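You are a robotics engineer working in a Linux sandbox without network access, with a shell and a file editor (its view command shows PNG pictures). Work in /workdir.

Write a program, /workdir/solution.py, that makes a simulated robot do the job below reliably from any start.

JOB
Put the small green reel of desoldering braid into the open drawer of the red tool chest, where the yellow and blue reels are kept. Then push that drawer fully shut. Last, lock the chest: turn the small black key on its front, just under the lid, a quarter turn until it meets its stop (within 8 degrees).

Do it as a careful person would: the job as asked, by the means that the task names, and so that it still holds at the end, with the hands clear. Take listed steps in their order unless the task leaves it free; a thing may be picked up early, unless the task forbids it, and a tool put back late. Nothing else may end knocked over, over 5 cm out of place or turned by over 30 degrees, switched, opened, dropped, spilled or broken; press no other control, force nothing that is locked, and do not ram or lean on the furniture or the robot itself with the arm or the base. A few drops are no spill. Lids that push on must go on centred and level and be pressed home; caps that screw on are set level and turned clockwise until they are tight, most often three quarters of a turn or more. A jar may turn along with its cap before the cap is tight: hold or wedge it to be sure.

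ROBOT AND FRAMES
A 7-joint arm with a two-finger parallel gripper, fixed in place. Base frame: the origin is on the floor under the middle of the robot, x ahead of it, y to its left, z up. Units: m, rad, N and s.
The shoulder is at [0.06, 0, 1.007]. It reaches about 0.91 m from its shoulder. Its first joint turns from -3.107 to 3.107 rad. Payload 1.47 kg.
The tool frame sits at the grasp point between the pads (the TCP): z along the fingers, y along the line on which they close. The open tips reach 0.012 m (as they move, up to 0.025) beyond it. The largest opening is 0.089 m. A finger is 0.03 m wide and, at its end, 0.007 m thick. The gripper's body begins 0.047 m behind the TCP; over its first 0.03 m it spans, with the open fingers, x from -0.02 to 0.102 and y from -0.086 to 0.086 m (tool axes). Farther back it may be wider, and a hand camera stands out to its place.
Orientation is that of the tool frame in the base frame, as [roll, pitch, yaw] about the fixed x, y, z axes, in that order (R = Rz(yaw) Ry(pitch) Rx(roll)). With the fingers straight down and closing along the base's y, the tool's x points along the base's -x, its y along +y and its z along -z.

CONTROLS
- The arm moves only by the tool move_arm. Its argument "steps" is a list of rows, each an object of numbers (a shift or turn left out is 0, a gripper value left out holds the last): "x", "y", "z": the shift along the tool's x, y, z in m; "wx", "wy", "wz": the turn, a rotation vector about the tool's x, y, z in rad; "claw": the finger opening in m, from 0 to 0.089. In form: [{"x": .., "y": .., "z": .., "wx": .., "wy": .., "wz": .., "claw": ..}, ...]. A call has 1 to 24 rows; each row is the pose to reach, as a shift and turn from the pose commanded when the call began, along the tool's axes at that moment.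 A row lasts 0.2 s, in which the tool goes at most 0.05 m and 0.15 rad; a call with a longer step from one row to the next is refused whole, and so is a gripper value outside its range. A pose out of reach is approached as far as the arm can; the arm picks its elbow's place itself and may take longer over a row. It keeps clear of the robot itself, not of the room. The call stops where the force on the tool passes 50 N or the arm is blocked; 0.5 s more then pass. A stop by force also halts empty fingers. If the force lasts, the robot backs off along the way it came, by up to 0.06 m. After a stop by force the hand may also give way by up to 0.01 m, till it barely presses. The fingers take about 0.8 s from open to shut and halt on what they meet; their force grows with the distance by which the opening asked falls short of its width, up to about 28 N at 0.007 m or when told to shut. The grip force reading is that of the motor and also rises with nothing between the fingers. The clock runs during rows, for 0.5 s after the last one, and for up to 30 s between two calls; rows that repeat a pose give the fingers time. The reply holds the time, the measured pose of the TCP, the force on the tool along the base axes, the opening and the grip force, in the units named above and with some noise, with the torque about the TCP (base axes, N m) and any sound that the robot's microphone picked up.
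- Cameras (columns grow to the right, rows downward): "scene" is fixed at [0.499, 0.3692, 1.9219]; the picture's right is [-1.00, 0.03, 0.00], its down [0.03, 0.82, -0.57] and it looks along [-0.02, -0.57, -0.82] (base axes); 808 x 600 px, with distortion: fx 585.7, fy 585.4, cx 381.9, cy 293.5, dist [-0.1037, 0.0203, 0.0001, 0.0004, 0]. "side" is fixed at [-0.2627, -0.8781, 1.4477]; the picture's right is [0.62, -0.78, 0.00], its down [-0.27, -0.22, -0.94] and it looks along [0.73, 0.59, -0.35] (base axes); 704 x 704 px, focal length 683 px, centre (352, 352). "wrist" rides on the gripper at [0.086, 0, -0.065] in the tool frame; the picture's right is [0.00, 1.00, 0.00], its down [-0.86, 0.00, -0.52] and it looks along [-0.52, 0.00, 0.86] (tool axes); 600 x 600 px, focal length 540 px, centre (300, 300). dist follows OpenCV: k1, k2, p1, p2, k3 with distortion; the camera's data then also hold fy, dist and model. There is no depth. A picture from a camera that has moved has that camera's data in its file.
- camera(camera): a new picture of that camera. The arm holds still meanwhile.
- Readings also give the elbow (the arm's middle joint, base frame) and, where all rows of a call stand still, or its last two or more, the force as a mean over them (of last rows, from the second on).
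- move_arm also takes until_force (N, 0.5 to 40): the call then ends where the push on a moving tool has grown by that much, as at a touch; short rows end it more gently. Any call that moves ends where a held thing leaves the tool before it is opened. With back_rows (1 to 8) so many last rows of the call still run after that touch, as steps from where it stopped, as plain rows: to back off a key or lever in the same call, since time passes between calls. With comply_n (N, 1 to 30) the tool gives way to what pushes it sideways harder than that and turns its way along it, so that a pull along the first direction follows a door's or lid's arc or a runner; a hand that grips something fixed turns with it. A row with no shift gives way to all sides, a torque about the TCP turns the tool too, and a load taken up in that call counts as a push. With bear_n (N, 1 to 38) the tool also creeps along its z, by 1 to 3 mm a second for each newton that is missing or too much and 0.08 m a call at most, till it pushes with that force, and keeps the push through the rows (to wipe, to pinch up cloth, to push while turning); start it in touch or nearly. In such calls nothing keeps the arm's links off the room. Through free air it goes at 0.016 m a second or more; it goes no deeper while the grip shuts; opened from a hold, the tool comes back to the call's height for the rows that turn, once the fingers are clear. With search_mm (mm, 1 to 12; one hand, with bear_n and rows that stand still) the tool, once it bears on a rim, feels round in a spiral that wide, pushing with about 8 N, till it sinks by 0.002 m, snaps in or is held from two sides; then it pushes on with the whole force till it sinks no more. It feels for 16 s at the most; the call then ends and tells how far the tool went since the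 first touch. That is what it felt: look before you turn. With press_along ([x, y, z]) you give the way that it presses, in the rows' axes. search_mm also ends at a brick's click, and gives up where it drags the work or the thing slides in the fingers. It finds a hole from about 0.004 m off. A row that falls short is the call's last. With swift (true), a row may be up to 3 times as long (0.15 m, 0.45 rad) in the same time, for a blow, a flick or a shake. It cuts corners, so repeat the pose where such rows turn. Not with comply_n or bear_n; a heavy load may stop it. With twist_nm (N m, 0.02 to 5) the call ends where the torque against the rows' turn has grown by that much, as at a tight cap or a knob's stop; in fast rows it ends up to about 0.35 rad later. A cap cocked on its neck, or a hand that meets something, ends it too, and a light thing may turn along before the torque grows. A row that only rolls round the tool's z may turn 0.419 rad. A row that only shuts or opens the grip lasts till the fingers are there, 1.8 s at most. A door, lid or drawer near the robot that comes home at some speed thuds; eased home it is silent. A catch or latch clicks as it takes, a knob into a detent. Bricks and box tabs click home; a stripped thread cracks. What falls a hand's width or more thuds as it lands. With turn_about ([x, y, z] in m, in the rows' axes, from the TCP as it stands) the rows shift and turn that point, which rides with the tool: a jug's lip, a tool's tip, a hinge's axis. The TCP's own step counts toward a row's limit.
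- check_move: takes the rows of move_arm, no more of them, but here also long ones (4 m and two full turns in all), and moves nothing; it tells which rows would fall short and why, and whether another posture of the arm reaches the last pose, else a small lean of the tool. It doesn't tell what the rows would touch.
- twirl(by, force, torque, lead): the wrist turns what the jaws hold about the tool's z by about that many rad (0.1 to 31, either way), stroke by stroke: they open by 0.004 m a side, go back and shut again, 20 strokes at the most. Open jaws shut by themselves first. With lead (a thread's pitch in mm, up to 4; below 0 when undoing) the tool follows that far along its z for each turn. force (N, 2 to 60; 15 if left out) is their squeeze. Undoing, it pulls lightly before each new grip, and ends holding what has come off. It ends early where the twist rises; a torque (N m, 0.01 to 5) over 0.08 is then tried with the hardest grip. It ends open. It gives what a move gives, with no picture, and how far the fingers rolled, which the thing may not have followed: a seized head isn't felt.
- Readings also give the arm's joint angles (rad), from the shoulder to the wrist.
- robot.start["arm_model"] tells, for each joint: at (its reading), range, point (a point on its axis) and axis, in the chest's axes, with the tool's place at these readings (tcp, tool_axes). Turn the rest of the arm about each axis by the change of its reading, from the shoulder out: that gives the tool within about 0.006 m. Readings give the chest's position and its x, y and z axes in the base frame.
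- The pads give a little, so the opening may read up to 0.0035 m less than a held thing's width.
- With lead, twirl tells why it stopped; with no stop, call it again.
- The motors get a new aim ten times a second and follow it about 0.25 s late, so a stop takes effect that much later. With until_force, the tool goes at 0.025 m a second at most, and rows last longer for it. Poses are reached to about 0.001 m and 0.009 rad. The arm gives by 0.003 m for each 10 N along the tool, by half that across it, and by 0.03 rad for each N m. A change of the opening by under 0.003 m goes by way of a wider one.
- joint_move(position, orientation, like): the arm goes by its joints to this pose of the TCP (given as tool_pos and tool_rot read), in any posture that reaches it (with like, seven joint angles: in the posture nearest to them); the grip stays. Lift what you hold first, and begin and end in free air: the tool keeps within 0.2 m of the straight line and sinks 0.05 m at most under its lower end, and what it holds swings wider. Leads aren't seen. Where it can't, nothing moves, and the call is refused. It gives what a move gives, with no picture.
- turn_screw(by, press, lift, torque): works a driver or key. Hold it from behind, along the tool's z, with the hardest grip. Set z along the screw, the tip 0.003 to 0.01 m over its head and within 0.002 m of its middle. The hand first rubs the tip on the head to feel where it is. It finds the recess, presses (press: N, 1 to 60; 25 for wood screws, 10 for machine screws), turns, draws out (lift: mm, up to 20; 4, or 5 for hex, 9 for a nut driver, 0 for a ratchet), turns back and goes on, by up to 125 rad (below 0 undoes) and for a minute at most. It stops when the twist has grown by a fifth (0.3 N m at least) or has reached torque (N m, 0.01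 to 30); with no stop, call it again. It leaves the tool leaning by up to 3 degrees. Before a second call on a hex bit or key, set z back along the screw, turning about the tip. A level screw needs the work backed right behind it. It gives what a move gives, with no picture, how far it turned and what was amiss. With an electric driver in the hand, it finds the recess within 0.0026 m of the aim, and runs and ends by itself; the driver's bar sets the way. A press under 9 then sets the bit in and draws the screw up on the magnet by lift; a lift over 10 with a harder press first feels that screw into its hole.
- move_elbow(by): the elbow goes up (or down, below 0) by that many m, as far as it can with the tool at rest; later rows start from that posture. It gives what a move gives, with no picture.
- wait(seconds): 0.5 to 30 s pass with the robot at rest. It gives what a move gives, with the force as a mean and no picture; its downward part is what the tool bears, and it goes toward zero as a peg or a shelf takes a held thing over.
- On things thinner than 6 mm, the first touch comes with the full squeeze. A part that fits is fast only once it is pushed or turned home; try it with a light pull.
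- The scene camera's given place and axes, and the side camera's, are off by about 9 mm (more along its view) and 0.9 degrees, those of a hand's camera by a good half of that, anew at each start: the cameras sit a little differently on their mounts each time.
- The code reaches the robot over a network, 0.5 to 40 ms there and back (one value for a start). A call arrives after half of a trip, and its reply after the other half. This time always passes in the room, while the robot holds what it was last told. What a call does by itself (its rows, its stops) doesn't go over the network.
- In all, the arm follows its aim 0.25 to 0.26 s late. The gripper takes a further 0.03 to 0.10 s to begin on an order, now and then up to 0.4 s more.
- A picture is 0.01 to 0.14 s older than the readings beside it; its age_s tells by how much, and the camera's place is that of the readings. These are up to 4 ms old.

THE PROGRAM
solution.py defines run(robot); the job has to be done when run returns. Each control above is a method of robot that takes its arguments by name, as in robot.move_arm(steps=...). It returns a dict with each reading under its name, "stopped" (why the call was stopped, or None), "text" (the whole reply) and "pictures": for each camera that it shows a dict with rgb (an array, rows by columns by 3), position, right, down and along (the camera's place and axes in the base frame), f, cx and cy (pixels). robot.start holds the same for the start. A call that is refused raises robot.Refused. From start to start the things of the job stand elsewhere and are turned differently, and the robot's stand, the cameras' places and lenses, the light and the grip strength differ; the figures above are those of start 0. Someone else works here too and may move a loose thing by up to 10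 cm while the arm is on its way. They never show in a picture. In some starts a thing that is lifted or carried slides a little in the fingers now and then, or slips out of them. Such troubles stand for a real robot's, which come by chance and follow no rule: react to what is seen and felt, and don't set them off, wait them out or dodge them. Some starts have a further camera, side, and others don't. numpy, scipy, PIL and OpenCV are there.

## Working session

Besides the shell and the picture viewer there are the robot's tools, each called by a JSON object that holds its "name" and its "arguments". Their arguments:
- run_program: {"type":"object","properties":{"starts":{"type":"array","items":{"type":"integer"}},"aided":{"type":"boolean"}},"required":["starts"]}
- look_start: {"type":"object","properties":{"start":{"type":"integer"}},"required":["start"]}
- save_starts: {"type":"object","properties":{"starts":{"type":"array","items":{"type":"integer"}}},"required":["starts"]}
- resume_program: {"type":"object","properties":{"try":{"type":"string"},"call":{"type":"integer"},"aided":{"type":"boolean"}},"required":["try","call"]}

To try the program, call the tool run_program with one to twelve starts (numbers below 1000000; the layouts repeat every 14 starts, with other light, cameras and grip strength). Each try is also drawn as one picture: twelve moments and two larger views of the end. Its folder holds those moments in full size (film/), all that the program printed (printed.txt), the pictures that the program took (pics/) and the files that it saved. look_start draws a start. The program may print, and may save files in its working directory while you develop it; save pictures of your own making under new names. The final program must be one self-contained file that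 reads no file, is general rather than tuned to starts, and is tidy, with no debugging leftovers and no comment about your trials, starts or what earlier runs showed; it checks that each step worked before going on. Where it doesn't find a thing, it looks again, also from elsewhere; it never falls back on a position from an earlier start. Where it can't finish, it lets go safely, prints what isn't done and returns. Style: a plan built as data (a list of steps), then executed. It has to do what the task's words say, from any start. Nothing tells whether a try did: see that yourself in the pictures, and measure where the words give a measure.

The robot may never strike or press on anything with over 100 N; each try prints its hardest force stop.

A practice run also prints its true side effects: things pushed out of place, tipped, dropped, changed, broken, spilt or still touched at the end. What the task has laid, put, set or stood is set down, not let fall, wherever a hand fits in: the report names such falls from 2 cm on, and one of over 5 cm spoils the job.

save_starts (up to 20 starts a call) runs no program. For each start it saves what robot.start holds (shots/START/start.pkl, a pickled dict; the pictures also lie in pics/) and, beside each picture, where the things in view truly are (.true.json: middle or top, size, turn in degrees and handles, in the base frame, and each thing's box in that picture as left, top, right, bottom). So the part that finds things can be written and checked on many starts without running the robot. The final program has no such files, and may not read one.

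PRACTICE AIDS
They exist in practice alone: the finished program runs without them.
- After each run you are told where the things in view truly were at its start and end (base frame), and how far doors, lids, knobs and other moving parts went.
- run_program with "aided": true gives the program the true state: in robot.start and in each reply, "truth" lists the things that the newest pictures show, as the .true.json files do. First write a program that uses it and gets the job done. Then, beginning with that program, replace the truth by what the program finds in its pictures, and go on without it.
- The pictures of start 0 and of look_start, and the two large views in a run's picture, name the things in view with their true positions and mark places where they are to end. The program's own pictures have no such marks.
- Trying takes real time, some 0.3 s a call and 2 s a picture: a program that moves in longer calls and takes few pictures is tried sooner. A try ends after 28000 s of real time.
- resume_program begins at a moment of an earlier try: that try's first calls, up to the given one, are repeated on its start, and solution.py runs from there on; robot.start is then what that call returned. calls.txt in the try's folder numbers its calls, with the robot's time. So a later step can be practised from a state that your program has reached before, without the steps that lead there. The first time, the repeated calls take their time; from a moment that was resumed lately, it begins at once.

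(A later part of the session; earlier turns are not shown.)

{"name": "resume_program", "arguments": {"try": "030_start11906", "call": 112}}

```text
start 11906: the program crashed; ended at 164 s after 15 calls; force stops 0; side effects: wick tipped; wick is still touched; picture: runs/031_start11906/film.png
truly, at the start (base frame, m): desoldering braid middle [0.034, -0.728, 0.905], turned 125.0 degrees; inside of the tool chest braid drawer top [0.494, -0.497, 1.114], turned -135.0 degrees; tool chest braid drawer middle [0.473, -0.477, 1.122], slid to 0.15 (shut 0.0, open 0.212); tool chest lock key middle [0.453, -0.527, 1.231], turned to 0.0 degrees (shut 0.0, open 90.0); desoldering braid middle [0.461, -0.464, 1.119], turned -125.0 degrees; desoldering braid middle [0.516, -0.404, 1.119], turned -141.0 degrees
truly, at the end (base frame, m): desoldering braid middle [0.389, -0.437, 1.317], turned 106.0 degrees; inside of the tool chest braid drawer top [0.494, -0.497, 1.114], turned -135.0 degrees; tool chest braid drawer middle [0.473, -0.477, 1.122], slid to 0.15 (shut 0.0, open 0.212); tool chest lock key middle [0.453, -0.527, 1.231], turned to 0.0 degrees (shut 0.0, open 90.0); desoldering braid middle [0.461, -0.464, 1.119], turned -125.0 degrees; desoldering braid middle [0.516, -0.404, 1.119], turned -141.0 degrees; desoldering braid middle [0.53, -0.529, 1.119], turned -129.0 degrees; tool chest tweezers drawer middle [0.58, -0.583, 1.171], slid to 0.0 (shut 0.0, open 0.212); tool chest lid middle [0.503, -0.705, 1.29], turned to -0.0 degrees (shut 0.0, open 95.0); desoldering braid middle [0.589, -0.47, 1.119], turned -136.0 degrees; tool chest drivers drawer middle [0.478, -0.68, 1.067], slid to 0.0 (shut 0.0, open 0.212); tool chest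 flux drawer middle [0.381, -0.782, 1.171], slid to 0.0 (shut 0.0, open 0.212); tool chest stubs drawer middle [0.381, -0.782, 1.122], slid to 0.0 (shut 0.0, open 0.212); tool chest boards drawer middle [0.478, -0.68, 1.006], slid to 0.0 (shut 0.0, open 0.212)
truly, parts that move: tool chest braid drawer slides from 0 (shut) to 212 (open) mm: 150 at the start, 150 to 150 on the way, 150 at the end; tool chest lock key turns from 0 (shut) to 90 (open) degrees: 0 at the start, 0 to 0 on the way, 0 at the end; tool chest lid turns from 0 (shut) to 95 (open) degrees: -0 at the start, -0 to -0 on the way, -0 at the end; tool chest tweezers drawer slides from 0 (shut) to 212 (open) mm: 0 at the start, 0 to 0 on the way, 0 at the end; tool chest flux drawer slides from 0 (shut) to 212 (open) mm: 0 at the start, 0 to 0 on the way, 0 at the end; tool chest drivers drawer slides from 0 (shut) to 212 (open) mm: 0 at the start, 0 to 0 on the way, 0 at the end; tool chest stubs drawer slides from 0 (shut) to 212 (open) mm: 0 at the start, 0 to 0 on the way, 0 at the end; tool chest boards drawer slides from 0 (shut) to 212 (open) mm: 0 at the start, 0 to 0 on the way, 0 at the end
The chest's lock is at [ 0.465 -0.537  1.231] m; its drawer is open by 0.150 m.
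Traceback (most recent call last):
  File "solution.py", line 1177, in run
    job.find_reel()
    ~~~~~~~~~~~~~^^
  File "solution.py", line 810, in find_reel
    require(not self.hand.holds(STILL_ON_REEL), "the hand is not empty")
    ~~~~~~~^^^^^^^^^^^^^^^^^^^^^^^^^^^^^^^^^^^^^^^^^^^^^^^^^^^^^^^^^^^^^
  File "solution.py", line 60, in require
    raise Setback(reason)
<run_path>.Setback: the hand is not empty
```

```bash
cd /workdir; cp final_candidate_2.py solution.py; md5sum solution.py; ls; cat build.sh; wc -l src/*
```

```text
f380da272d75d73025ded803729d86a6  solution.py
base.py
build.sh
e0.npy
final_candidate_1.py
final_candidate_2.py
kin.py
lg.sh
lib.py
mont.py
off.py
pics
pr.sh
replay.py
runs
shots
solution.py
src
src_before_unwind
start0
t6.py
t_coarse.py
t_col.py
t_cover.py
t_fine.py
t_flip.py
t_flip2.py
t_key.py
t_key2.py
t_lock.py
t_over.py
t_routes.py
t_show.py
t_size.py
v
#!/bin/bash
cd /workdir; cat src/1_head.py src/2_vision.py src/3_hand.py src/4_job.py > solution.py; cp solution.py lib.py; python3 -c "import lib"
if [ "$1" = debug ]; then cat src/9_debug.py >> solution.py; fi
  234 src/1_head.py
  303 src/2_vision.py
  102 src/3_hand.py
  498 src/4_job.py
   41 src/9_closings.py
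   32 src/9_debug.py
   10 src/9_flip_exp.py
   42 src/9_force.py
   24 src/9_force_drop.py
   14 src/9_force_key.py
   23 src/9_jm.py
   16 src/9_resume200.py
   16 src/9_resume204.py
   46 src/9_scatter.py
 1401 total
```

```bash
cd /workdir; cat src/1_head.py src/2_vision.py
```

```text
"""Put the green braid reel into the open drawer of the red tool chest, shut it and lock it.

The fixed cameras tell roughly where the chest and the reel are. The hand camera, whose mount
is calibrated on the chest, tells exactly. Every contact is made slowly and ended by force.
"""
import copy
import itertools
from collections import Counter, namedtuple

import cv2
import numpy as np
from scipy.optimize import least_squares
from scipy.spatial import cKDTree
from scipy.spatial.transform import Rotation
from scipy.stats import siegelslopes

UP = np.array([0.0, 0.0, 1.0])
BENCH_HEIGHT = 0.90  # a first guess; the hand camera measures it

# The chest in its own frame, from the middle of the lock: u inward, v to the left, w up.
# Boxes are (lowest corner, highest corner).
BODY = ((0.0, -0.387, -0.331), (0.290, 0.207, 0.069))
PULLS = ((-0.019, -0.370, -0.272), (0.0, 0.190, -0.028))
LID_LIP = ((-0.012, -0.140, 0.018), (0.0, -0.040, 0.030))
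KEY = ((-0.037, -0.003, -0.013), (0.0, 0.003, 0.013))
KEY_BOW = ((-0.035, -0.0018, -0.0107), (-0.0155, 0.0018, 0.0107))
COLLAR_RADIUS, COLLAR_U = 0.0095, -0.003
DRAWER_V, DRAWER_WALL = (-0.0805, 0.1805), 0.0085
DRAWER_UNDERSIDE, DRAWER_FLOOR, DRAWER_RIM = -0.128, -0.117, -0.080
# With the drawer shut: the face of its pull, its red rim and the inside of its front.
PULL_U, RIM_U, INSIDE_U = -0.018, 0.0055, 0.0165
PULL_W = -0.088

REEL_RADIUS, REEL_HEIGHT = 0.023, 0.011
REEL_COLOUR_RADIUS = 0.0219  # of the patch that it shows, whose rim is in shade

# The hand, in the tool frame.
CAMERA_PLACE = np.array([0.086, 0.0, -0.065])
CAMERA_AXIS = np.array([-0.517, 0.0, 0.856])
FINGER_HALF_WIDTH = 0.015
WIDE_OPEN, AROUND_REEL, OFF_REEL, AROUND_KEY = 0.089, 0.060, 0.054, 0.022
ON_REEL, ON_KEY = (0.040, 0.050), (0.001, 0.008)  # openings that mean a good hold
STILL_ON_REEL = (0.008, 0.050)  # a reel that has slid down hangs by its narrower top
HOVER_HEIGHT, HOVER_BACK = 0.016, 0.035  # the way off a reel: up, then back along the fingers
OFF_KEY_U = -0.085  # where the TCP stands to look at the key
ON_KEY_U = -0.014   # where the finger tips stand to hold it
LEAST_GAP = 0.004   # between the hand and the chest
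SHOULDER, REACH = np.array([0.06, 0.0, 1.007]), 0.97

Pose = namedtuple("Pose", "position axes")
Reel = namedtuple("Reel", "centre direction distance misfit")


class Setback(Exception):
    """A step did not work out."""


def require(condition, reason):
    if not condition:
        raise Setback(reason)


# ---------------------------------------------------------------- geometry

def unit(vectors):
    return vectors / np.linalg.norm(vectors, axis=-1, keepdims=True)


def heading(yaw):
    return np.array([np.cos(yaw), np.sin(yaw), 0.0])


def bearing(point):
    """Yaw of the line from the shoulder to a point."""
    return np.arctan2(point[1] - SHOULDER[1], point[0] - SHOULDER[0])


def turned(rotvec):
    return Rotation.from_rotvec(rotvec).as_matrix()


def turn_between(axes, other):
    """Rotation vector from one orientation to another, along the first one's axes."""
    return Rotation.from_matrix(axes.T @ other).as_rotvec()


def facing(yaw, tilt, roll=0.0):
    """Tool axes with the fingers raised from straight down toward yaw and the camera on top.

    yaw is in rad; tilt and roll (about the fingers) are in degrees.
    """
    sin, cos = np.sin(np.radians(tilt)), np.cos(np.radians(tilt))
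    z = sin * heading(yaw) - cos * UP
    x = cos * heading(yaw) + sin * UP
    return np.column_stack([x, np.cross(z, x), z]) @ turned([0, 0, np.radians(roll)])


def shifted(pose, shift):
    return Pose(pose.position + shift, pose.axes)


def drawn_back(pose, distance):
    return shifted(pose, -distance * pose.axes[:, 2])


def between(start, end, step, turn):
    """Poses on the straight way from start (left out) to end, at most step and turn apart."""
    shift, rotvec = end.position - start.position, turn_between(start.axes, end.axes)
    count = int(np.ceil(max(np.linalg.norm(shift) / step, np.linalg.norm(rotvec) / turn, 1)))
    return [Pose(start.position + part * shift, start.axes @ turned(part * rotvec))
            for part in np.arange(1, count + 1) / count]


def box_corners(box):
    return np.array(list(itertools.product(*zip(*box))))


def tip_reach(opening):
    """How far the finger tips stand beyond the TCP."""
    return np.interp(opening, [0, 0.03, 0.046, 0.06, 0.075, 0.089],
                     [0.0244, 0.0250, 0.0235, 0.0213, 0.0174, 0.0123])


def hand_shape(opening):
    """The hand and wrist as spheres in the tool frame: rows of x, y, z, radius."""
    tip, inner = tip_reach(opening), opening / 2
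    spheres = [(*CAMERA_PLACE, 0.022), (0.06, 0, -0.10, 0.012), (-0.045, 0, -0.122, 0.03)]
    spheres += [(0, 0, z, 0.05) for z in (-0.16, -0.20, -0.24, -0.27)]
    for side in (-1, 1):
        spheres += [(0, side * (inner + 0.026), tip - 0.068, 0.018),
                    (0, side * 0.03, -0.072, 0.027), (0, side * 0.02, -0.11, 0.036)]
        for back, x in itertools.product(np.arange(6) * 0.01, (-1, 0, 1)):
            outer = inner + 0.007 + 0.42 * back
            spheres.append((x * FINGER_HALF_WIDTH, side * outer, tip - back, 0))
    return np.array(spheres)


def reel_in_grip():
    """Where the reel's foot belongs, in the tool frame: at the fingers' lower corners."""
    return np.array([-FINGER_HALF_WIDTH, 0, tip_reach(2 * REEL_RADIUS)])


def grip_pose(foot, yaw, tilt):
    """The tilted pose that holds a reel lying with the middle of its underside at foot."""
    axes = facing(yaw, tilt)
    centring = 0.0002 * (tilt - 45) * heading(yaw)  # leaves as much pad before the reel as behind
    return Pose(foot + centring - axes @ reel_in_grip(), axes)


def aloft(yaw, out, up, tilt):
    """A pose in free air, so far out from the shoulder and above it."""
    return Pose(SHOULDER + out * heading(yaw) + up * UP, facing(yaw, tilt))


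def camera_pose(target, distance, axes):
    """The pose from which the hand camera looks straight at a target."""
    return Pose(target - axes @ (CAMERA_PLACE + distance * CAMERA_AXIS), axes)


class Chest:
    """Where the tool chest stands and how far its drawer is open."""

    def __init__(self, origin, yaw, opening=0.0):
        self.origin, self.yaw, self.opening = np.array(origin), yaw, opening

    @property
    def axes(self):
        return turned([0, 0, self.yaw])

    @property
    def bench(self):
        return self.origin[2] + BODY[0][2]

    @property
    def floor(self):
        return self.origin[2] + DRAWER_FLOOR

    def point(self, u, v, w):
        return self.origin + np.stack(np.broadcast_arrays(u, v, w), -1) @ self.axes.T

    def local(self, points):
        return (points - self.origin) @ self.axes

    def over_drawer(self, points):
        u, v, _ = self.local(points).T
        return (u > -self.opening) & (u < 0.1) & (v > DRAWER_V[0]) & (v < DRAWER_V[1])

    def in_drawer(self, point):
        return self.over_drawer(point) and point[2] > self.floor

    def solids(self):
        """Boxes that the hand keeps off: the chest, and the drawer's walls and underside."""
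        right, left = DRAWER_V
        low = (-self.opening, right - DRAWER_WALL, DRAWER_UNDERSIDE)
        high = (0.0, left + DRAWER_WALL, DRAWER_RIM)
        return np.array([
            BODY, PULLS, LID_LIP, KEY,
            ((PULL_U - self.opening, *low[1:]), (INSIDE_U - self.opening, *high[1:])),
            (low, (0.0, right, DRAWER_RIM)),
            ((low[0], left, low[2]), high),
            (low, (*high[:2], DRAWER_UNDERSIDE))])

    def gap(self, points):
        """How far points are from the chest."""
        points = self.local(points)
        return np.min([np.linalg.norm(points - np.clip(points, low, high), axis=-1)
                       for low, high in self.solids()], axis=0)

    def hand_gaps(self, poses, opening):
        """For each pose, how far each part of the hand is from the chest."""
        shape = hand_shape(opening)
        centres = np.array([pose.position + shape[:, :3] @ pose.axes.T for pose in poses])
        return self.gap(centres) - shape[:, 3]

    def clearance(self, poses, opening):
        return self.hand_gaps(poses, opening).min(axis=1)

    def ways_round(self, pose, opening):
        """Shifts that take the whole hand above, before or beside the open drawer."""
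        shape = hand_shape(opening)
        centres = self.local(pose.position + shape[:, :3] @ pose.axes.T)
        front, left = (centres[:, :2] + shape[:, 3:]).max(0) + 0.02
        up = max(0.0, self.origin[2] - pose.position[2]) * UP
        back = min(0.0, PULL_U - self.opening - front) * self.axes[:, 0]
        right = min(0.0, DRAWER_V[0] - DRAWER_WALL - left) * self.axes[:, 1]
        shifts = np.unique([up, back, right, up + back], axis=0)
        return shifts[shifts.any(axis=1)]

    def hides(self, point, pose):
        """Whether the chest stands between a point and the hand camera."""
        eye = pose.position + pose.axes @ CAMERA_PLACE
        return self.gap(np.linspace(eye, point, 40)[:-6]).min() < 0.015


# ---------------------------------------------------------------- vision

class View:
    """A picture with its camera. Pixel coordinates are those of the array."""

    def __init__(self, picture):
        self.rgb = cv2.GaussianBlur(picture["rgb"].astype(np.float32), (0, 0), 0.7)
        self.given_position = np.array(picture["position"], float)
        self.given_axes = Rotation.from_matrix(np.column_stack(
            [picture["right"], picture["down"], picture["along"]])).as_matrix()
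        self.position, self.axes = self.given_position, self.given_axes
        self.f = picture["f"]
        self.lens = np.array([[self.f, 0, picture["cx"] - 0.5],
                              [0, picture.get("fy", self.f), picture["cy"] - 0.5], [0, 0, 1]])
        self.dist = np.array(picture.get("dist", np.zeros(5)), float)

    def mounted(self, error):
        """The same view with the camera shifted and turned along its own axes."""
        view = copy.copy(self)
        view.position = self.given_position + self.given_axes @ error[:3]
        view.axes = self.given_axes @ turned(error[3:])
        return view

    def rays(self, pixels):
        flat = cv2.undistortPoints(np.array(pixels, float).reshape(-1, 1, 2), self.lens, self.dist)
        return unit(np.insert(flat[:, 0], 2, 1, axis=1)) @ self.axes.T

    def project(self, points):
        seen = (points - self.position) @ self.axes
        x, y = np.moveaxis(seen[..., :2] / np.maximum(seen[..., 2:], 1e-3), -1, 0)
        k1, k2, p1, p2, k3 = self.dist
        r2 = x * x + y * y
        radial = 1 + r2 * (k1 + r2 * (k2 + r2 * k3))
        bent = np.stack([x * radial + 2 * p1 * x * y + p2 * (r2 + 2 * x * x),
                         y * radial + 2 * p2 * x * y + p1 * (r2 + 2 * y * y)], -1)
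        return bent * np.diag(self.lens)[:2] + self.lens[:2, 2]

    def colours_at(self, points):
        """The colours that a grid of points in space shows; black outside the picture."""
        pixels = np.clip(self.project(points), -9, 9999).astype(np.float32)
        return cv2.remap(self.rgb, pixels, None, cv2.INTER_LINEAR)

    def at_height(self, rays, height):
        """Where rays meet a level plane."""
        return self.position + rays * (height - self.position[2]) / np.minimum(rays[..., 2:], -1e-3)


def excess(rgb, colour):
    """By how much the channels of a colour exceed the others."""
    own = {"red": [0], "green": [1], "blue": [2], "yellow": [0, 1]}[colour]
    others = [channel for channel in range(3) if channel not in own]
    return rgb[..., own].min(-1) - rgb[..., others].max(-1)


def purity(rgb, colour):
    return excess(rgb, colour) / (rgb.max(-1) + 20)


def colour_mask(rgb, colour):
    least = {"red": 0.27, "green": 0.11, "blue": 0.25, "yellow": 0.45}[colour]
    return (purity(rgb, colour) > least).astype(np.uint8)


def chest_evidence(view):
    """Rays through and around the largest red patch: (place, rays, which are red), or None."""
    mask = colour_mask(view.rgb, "red")
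    joined = cv2.morphologyEx(mask, cv2.MORPH_CLOSE, np.ones((9, 9)))
    count, labels, stats, _ = cv2.connectedComponentsWithStats(joined)
    if count < 2 or stats[1:, cv2.CC_STAT_AREA].max() < 0.015 * mask.size:
        return None
    patch = 1 + stats[1:, cv2.CC_STAT_AREA].argmax()
    rows, columns = np.mgrid[2:mask.shape[0]:8, 2:mask.shape[1]:8].reshape(2, -1)
    red = (labels[rows, columns] == patch) & (mask[rows, columns] > 0)
    return view.position, view.rays(np.column_stack([columns, rows])), red


def outline_score(chest, evidence):
    """How well the chest's box covers the red patches and nothing else; 1 at best."""
    low, high = np.array(BODY)
    scores = []
    for position, rays, red in evidence:
        eye, along = chest.local(position), (rays @ chest.axes + 1e-9).T
        first, second = (low - eye)[:, None] / along, (high - eye)[:, None] / along
        enter, leave = np.minimum(first, second).max(0), np.maximum(first, second).min(0)
        hit = (enter < leave) & (enter > 0)
        u, _, w = eye[:, None] + enter * along
        on_drawers = (u < low[0] + 1e-4) & (w < PULLS[1][2])
        wrong = np.where(on_drawers, 0.15, 0.7)[hit & ~red].sum()
        scores.append((np.sum(hit & red) - wrong) / red.sum())
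    return np.mean(scores)


def fit_chest(views):
    """The chest's rough place from its red outline in some views, or None."""
    evidence = [found for found in map(chest_evidence, views) if found]
    if not evidence:
        return None
    middle = np.mean(BODY, axis=0) * [1, 1, 0]

    def chest_at(x, y, yaw):
        return Chest([x, y, BENCH_HEIGHT - BODY[0][2]] - turned([0, 0, yaw]) @ middle, yaw)

    def climb(guess, steps):
        best = outline_score(chest_at(*guess), evidence), guess
        for step in steps:
            moves = np.vstack([np.eye(3), -np.eye(3)]) * [step, step, 3 * step]
            while True:
                nearby = max(((outline_score(chest_at(*g), evidence), g) for g in best[1] + moves),
                             key=lambda scored: scored[0])
                if nearby[0] <= best[0]:
                    break
                best = nearby
        return best

    position, rays, red = evidence[0]
    ray = rays[red].mean(0)
    centre = position + ray * (BENCH_HEIGHT + 0.3 - position[2]) / min(ray[2], -0.1)
    guesses = [np.array([*centre[:2], bearing(centre) + turn]) for turn in (-0.7, -0.2, 0.3, 0.8)]
    _, best = max((climb(guess, (0.06, 0.03, 0.015)) for guess in guesses),
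                  key=lambda scored: scored[0])
    score, best = climb(best, (0.008, 0.004, 0.002))
    return chest_at(*best) if score > 0.6 else None


def find_lock(view, chest, window):
    """The ray to the middle of the lock's round collar, sought on the red front, or None."""
    cell = 0.0005
    span = np.arange(-window - 0.016, window + 0.016, cell)
    redness = purity(view.colours_at(chest.point(COLLAR_U, span, span[:, None])), "red")
    radius = np.hypot(*np.mgrid[-30:31, -30:31]) * cell
    disc, ring = radius < 0.8 * COLLAR_RADIUS, (radius > 1.2 * COLLAR_RADIUS) & (radius < 0.015)
    match = cv2.filter2D(redness, -1, ring / ring.sum() - disc / disc.sum())[32:-32, 32:-32]
    row, column = np.unravel_index(match.argmax(), match.shape)
    if match[row, column] < 0.25:
        return None

    circle = np.array([span[column + 32], span[row + 32], COLLAR_RADIUS])
    angles, radii = np.radians(np.arange(0, 360, 4))[:, None], np.arange(0.006, 0.014, 0.0001)
    for _ in range(2):
        v, w = circle[0] + radii * np.cos(angles), circle[1] + radii * np.sin(angles)
        redness = purity(view.colours_at(chest.point(COLLAR_U, v, w)), "red")
        inside, outside = redness[:, :12].mean(1), redness[:, -12:].mean(1)
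        clean = np.flatnonzero((outside - inside > 0.25) & (outside > 0.8 * np.median(outside)))
        if len(clean) < 40:
            return None
        edge = (redness > ((inside + outside) / 2)[:, None]).argmax(1)[clean]
        v, w = v[clean, edge], w[clean, edge]
        fit = least_squares(lambda c: np.hypot(v - c[0], w - c[1]) - c[2], circle,
                            loss="cauchy", f_scale=0.0002, x_scale=0.001)
        circle = fit.x
    if np.median(np.abs(fit.fun)) > 0.0005 or abs(circle[2] / COLLAR_RADIUS - 1) > 0.25:
        return None
    return unit(chest.point(COLLAR_U, *circle[:2]) - view.position)


def search_lock(view, chest):
    """As find_lock, for a chest whose place is known only roughly."""
    for depth in sorted(np.arange(-0.15, 0.16, 0.025), key=abs):
        ray = find_lock(view, Chest(chest.point(depth, 0, 0), chest.yaw), 0.12)
        if ray is not None:
            return ray
    return None


def find_drawer_rim(view, chest):
    """Points on the thin red rim between the open drawer's dark inside and its pull, or None."""
    cell = 0.0005
    u, v = np.arange(-0.26, -0.03, cell), np.arange(DRAWER_V[0] + 0.01, DRAWER_V[1] - 0.01, 0.004)
    rgb = view.colours_at(chest.point(u[:, None], v, DRAWER_RIM))
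    redness = cv2.GaussianBlur(purity(rgb, "red"), (1, 0), 0, sigmaY=2)
    ridge = redness - np.maximum(np.roll(redness, 16, 0), np.roll(redness, -16, 0))
    peak, columns = ridge.argmax(0), np.arange(len(v))
    found = ridge[peak, columns] > 0.15
    if found.sum() < len(v) / 3:
        return None
    near = np.abs(np.arange(len(u))[:, None] - peak) < 10
    weight = np.clip(ridge - 0.5 * ridge.max(0), 0, None) * near + 1e-12
    u, v = (u @ weight / weight.sum(0))[found], v[found]
    on_line = np.abs(np.polyval(tuple(siegelslopes(u, v)), v) - u) < 0.0015
    if on_line.sum() < len(columns) / 3:
        return None
    return chest.point(u[on_line], v[on_line], DRAWER_RIM)


def coloured_outlines(view, colour):
    """Outlines of the patches of a colour, each cut where its colour has half faded."""
    mask = cv2.morphologyEx(colour_mask(view.rgb, colour), cv2.MORPH_CLOSE, np.ones((3, 3)))
    strength = excess(view.rgb, colour)
    count, labels, stats, _ = cv2.connectedComponentsWithStats(mask)
    for label in range(1, count):
        if stats[label, cv2.CC_STAT_AREA] < 20:
            continue
        patch = labels == label
        around = cv2.dilate(patch.astype(np.uint8), np.ones((5, 5))) > 0
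        rows, columns = np.nonzero(around & (strength > 0.4 * np.median(strength[patch])))
        if len(rows) >= 20:
            yield cv2.convexHull(np.column_stack([columns, rows]))[:, 0]


def find_reels(view, colour, chest):
    """Patches of a colour read as reels lying in the drawer or on the bench, best fit first.

    distance is what the patch's size implies; misfit is 0 for a whole reel lying flat there.
    """
    reels = []
    for outline in coloured_outlines(view, colour):
        rays = view.rays(outline)
        axis = unit(rays.min(0) + rays.max(0))
        across = np.linalg.svd(axis[None])[2][1:]
        flat = view.f * (rays @ across.T) / (rays @ axis)[:, None]
        moments = cv2.moments(flat.astype(np.float32))
        area = moments["m00"]
        if area < 12 or axis[2] > -0.15:
            continue
        offset = np.array([moments["m10"], moments["m01"]]) / area
        direction = unit(axis + offset @ across / view.f)
        spread = [[moments["mu20"], moments["mu11"]], [moments["mu11"], moments["mu02"]]]
        minor, major = 2 * np.sqrt(np.linalg.eigvalsh(spread) / area)
        distance = REEL_COLOUR_RADIUS * view.f / (major + 0.2)

        centre = view.at_height(direction, chest.floor + REEL_HEIGHT / 2)
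        if view.position[2] < centre[2] or not chest.over_drawer(centre):
            centre = view.at_height(direction, chest.bench + REEL_HEIGHT / 2)
        steep = -direction[2]
        flattening = min(1, steep + 0.17 * np.sqrt(1 - steep ** 2))
        misfit = (abs(np.log(distance / np.linalg.norm(centre - view.position)))
                  + abs(minor / major - flattening) + 3 * abs(1 - area / (np.pi * minor * major)))
        reels.append(Reel(centre, direction, distance, misfit))
    return sorted(reels, key=lambda reel: reel.misfit)


def key_angle(views, chest):
    """How far the key's flat black bow is turned clockwise from upright, in degrees."""
    lights = [np.log(view.rgb.max(-1) + 8) for view in views]

    def contrast(view, light, angle):
        corners = box_corners(KEY_BOW) @ turned([np.radians(angle), 0, 0]).T
        outline = cv2.convexHull(np.int32(view.project(chest.point(*corners.T)) * 16))
        bow = cv2.fillConvexPoly(np.zeros(light.shape, np.uint8), outline, 1, shift=4)
        around = cv2.dilate(bow, np.ones((9, 9))) > bow
        return light[around].mean() - light[bow > 0].mean() if bow.any() else 0.0

    return max(range(-44, 136, 2), key=lambda angle: sum(
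        contrast(view, light, angle) for view, light in zip(views, lights)))


def clutter_around(view, centre):
    """Points near a reel where something other than the plain surface shows."""
    x, y = np.mgrid[-0.07:0.07:0.001, -0.07:0.07:0.001]
    points = centre + np.stack([x, y, 0 * x], -1)
    rgb, beside = view.colours_at(points), np.hypot(x, y) > REEL_RADIUS + 0.004
    plain = np.median(rgb[beside], axis=0)
    odd = beside & (np.abs(rgb - plain).max(-1) > 25 + 0.2 * plain.max())
    return points[cv2.morphologyEx(odd.astype(np.uint8), cv2.MORPH_OPEN, np.ones((5, 5))) > 0]


def drawer_contents(view, chest):
    """Points on the yellow and blue reels that the drawer shows."""
    rows, columns = np.nonzero(colour_mask(view.rgb, "yellow") | colour_mask(view.rgb, "blue"))
    if not len(rows):
        return np.zeros((0, 3))
    rays = view.rays(np.column_stack([columns, rows])[::7])
    points = view.at_height(rays, chest.floor + REEL_HEIGHT / 2)
    return points[chest.over_drawer(points)]


class Calibration:
    """Finds how the hand camera really sits, from landmarks seen in several poses.

    The first landmark is the lock; the others are reels lying in the drawer.
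    """

    def __init__(self, lock):
        self.mount, self.landmarks, self.sightings = np.zeros(6), [lock], []

    def see_lock(self, view, ray):
        self.sightings.append((view, 0, view.project(view.position + ray)))

    def see_reel(self, view, reel):
        gaps = np.linalg.norm(np.array(self.landmarks) - reel.centre, axis=1)
        index = gaps.argmin()
        if gaps[index] > REEL_RADIUS:
            index = len(self.landmarks)
            self.landmarks.append(reel.centre)
        self.sightings.append((view, index, view.project(reel.centre)))

    def solve(self):
        """Updates the mount and the landmarks; returns the typical error left, in pixels."""
        def errors(values):
            mount, points = values[:6], values[6:].reshape(-1, 3)
            seen = [view.mounted(mount).project(points[index]) - pixel
                    for view, index, pixel in self.sightings]
            depth = points[1:, 2] - points[0, 2] - DRAWER_FLOOR - REEL_HEIGHT / 2
            height = points[0, 2] + BODY[0][2] - BENCH_HEIGHT
            return np.concatenate([np.ravel(seen) / 0.5, depth / 0.001, [height / 0.02],
                                   mount[:3] / 0.004, mount[3:] / 0.008])

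        fit = least_squares(errors, np.concatenate([self.mount, *self.landmarks]),
                            loss="soft_l1", f_scale=2, x_scale=0.005)
        self.mount, self.landmarks = fit.x[:6], list(fit.x[6:].reshape(-1, 3))
        return 0.5 * np.median(np.abs(fit.fun[:2 * len(self.sightings)]))
```

```bash
cd /workdir; cat src/3_hand.py
```

```text
# ---------------------------------------------------------------- the hand

class Hand:
    """The robot's controls in terms of poses in the base frame."""

    MOST_ROWS, SETTLING_ROWS = 24, 2

    def __init__(self, robot):
        self.robot, self.reading = robot, robot.start

    @property
    def pose(self):
        return Pose(np.array(self.reading["tool_pos"]),
                    Rotation.from_euler("xyz", self.reading["tool_rot"]).as_matrix())

    @property
    def opening(self):
        return self.reading["grip_width"]

    def holds(self, widths):
        return widths[0] < self.opening < widths[1] and self.reading["grasp_force"] > 8

    def is_at(self, pose):
        position, axes = self.pose
        return (np.linalg.norm(pose.position - position) < 0.008
                and np.linalg.norm(turn_between(axes, pose.axes)) < 0.04)

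    def rows(self, poses):
        position, axes = self.pose
        return [dict(zip(("x", "y", "z", "wx", "wy", "wz"), map(float, np.concatenate(
            [axes.T @ (pose.position - position), turn_between(axes, pose.axes)]))))
            for pose in poses]

    def reaches(self, route):
        return "would fall short" not in self.robot.check_move(steps=self.rows(route))

    def stretches(self, route, step, turn):
        """The way through the poses of a route, cut into lists of poses that fill a call each."""
        poses = [pose for start, end in zip([self.pose, *route], route)
                 for pose in between(start, end, step, turn)]
        room = self.MOST_ROWS - self.SETTLING_ROWS
        return [poses[first:first + room] for first in range(0, len(poses), room)]

    def go(self, poses, **limits):
        """One call. Returns why it was stopped, or None."""
        rows = self.rows(poses + poses[-1:] * self.SETTLING_ROWS)
        self.reading = self.robot.move_arm(steps=rows, **limits)
        return self.reading["stopped"]

    def follow(self, route, step=0.04, turn=0.13, **limits):
        """Goes through the poses of a route. Returns why it did not get to the end, or None."""
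        for poses in self.stretches(route, step, turn):
            stopped = self.go(poses, **limits)
            if stopped or not self.is_at(poses[-1]):
                return stopped or "the arm fell short"
        return None

    def move(self, *route, **pace):
        """A move through free air."""
        stopped = self.follow(route, **pace)
        require(not stopped, stopped)

    def feel(self, goal, force, step):
        """A guarded move toward a goal. Tells whether it ended at a touch."""
        way = unit(goal.position - self.pose.position)
        for poses in self.stretches([goal], step, turn=0.13):
            stopped = self.go(poses, until_force=force)
            require(not stopped or "force" in stopped, stopped)
            # A call's limit counts only what has built up within that call.
            if stopped or -way @ self.reading["wrist_force"] > force:
                return True
            require(self.is_at(poses[-1]), "the arm fell short")
        return False

    def grip(self, opening):
        self.reading = self.robot.move_arm(steps=[{"claw": opening}])

    def roll_to(self, axes):
        """Rolls about the fingers toward some axes, the way round that suits the last joint."""
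        now = self.pose
        x = now.axes.T @ axes[:, 0]
        joint = self.reading["joint angles"][-1]
        roll = (np.arctan2(x[1], x[0]) + joint + np.pi) % (2 * np.pi) - np.pi - joint
        self.move(*[Pose(now.position, now.axes @ turned([0, 0, roll * part]))
                    for part in (1 / 3, 2 / 3, 1)])

    def is_twisted(self):
        """Whether the upper arm or the forearm has turned far about its own length."""
        joints = self.reading["joint angles"]
        return max(abs(joints[2]), abs(joints[4])) > 1.2

    def untwist_to(self, pose):
        """Goes to a pose with the elbow up and the wrist the right way round. Needs free air."""
        self.reading = self.robot.joint_move(
            position=pose.position.tolist(),
            orientation=Rotation.from_matrix(pose.axes).as_euler("xyz").tolist(),
            like=[float(bearing(pose.position)), -0.6, 0.0, 1.9, 0.0, 0.45, 0.0])

    def picture(self, camera):
        return View(self.robot.camera(camera=camera)["pictures"][camera])
```

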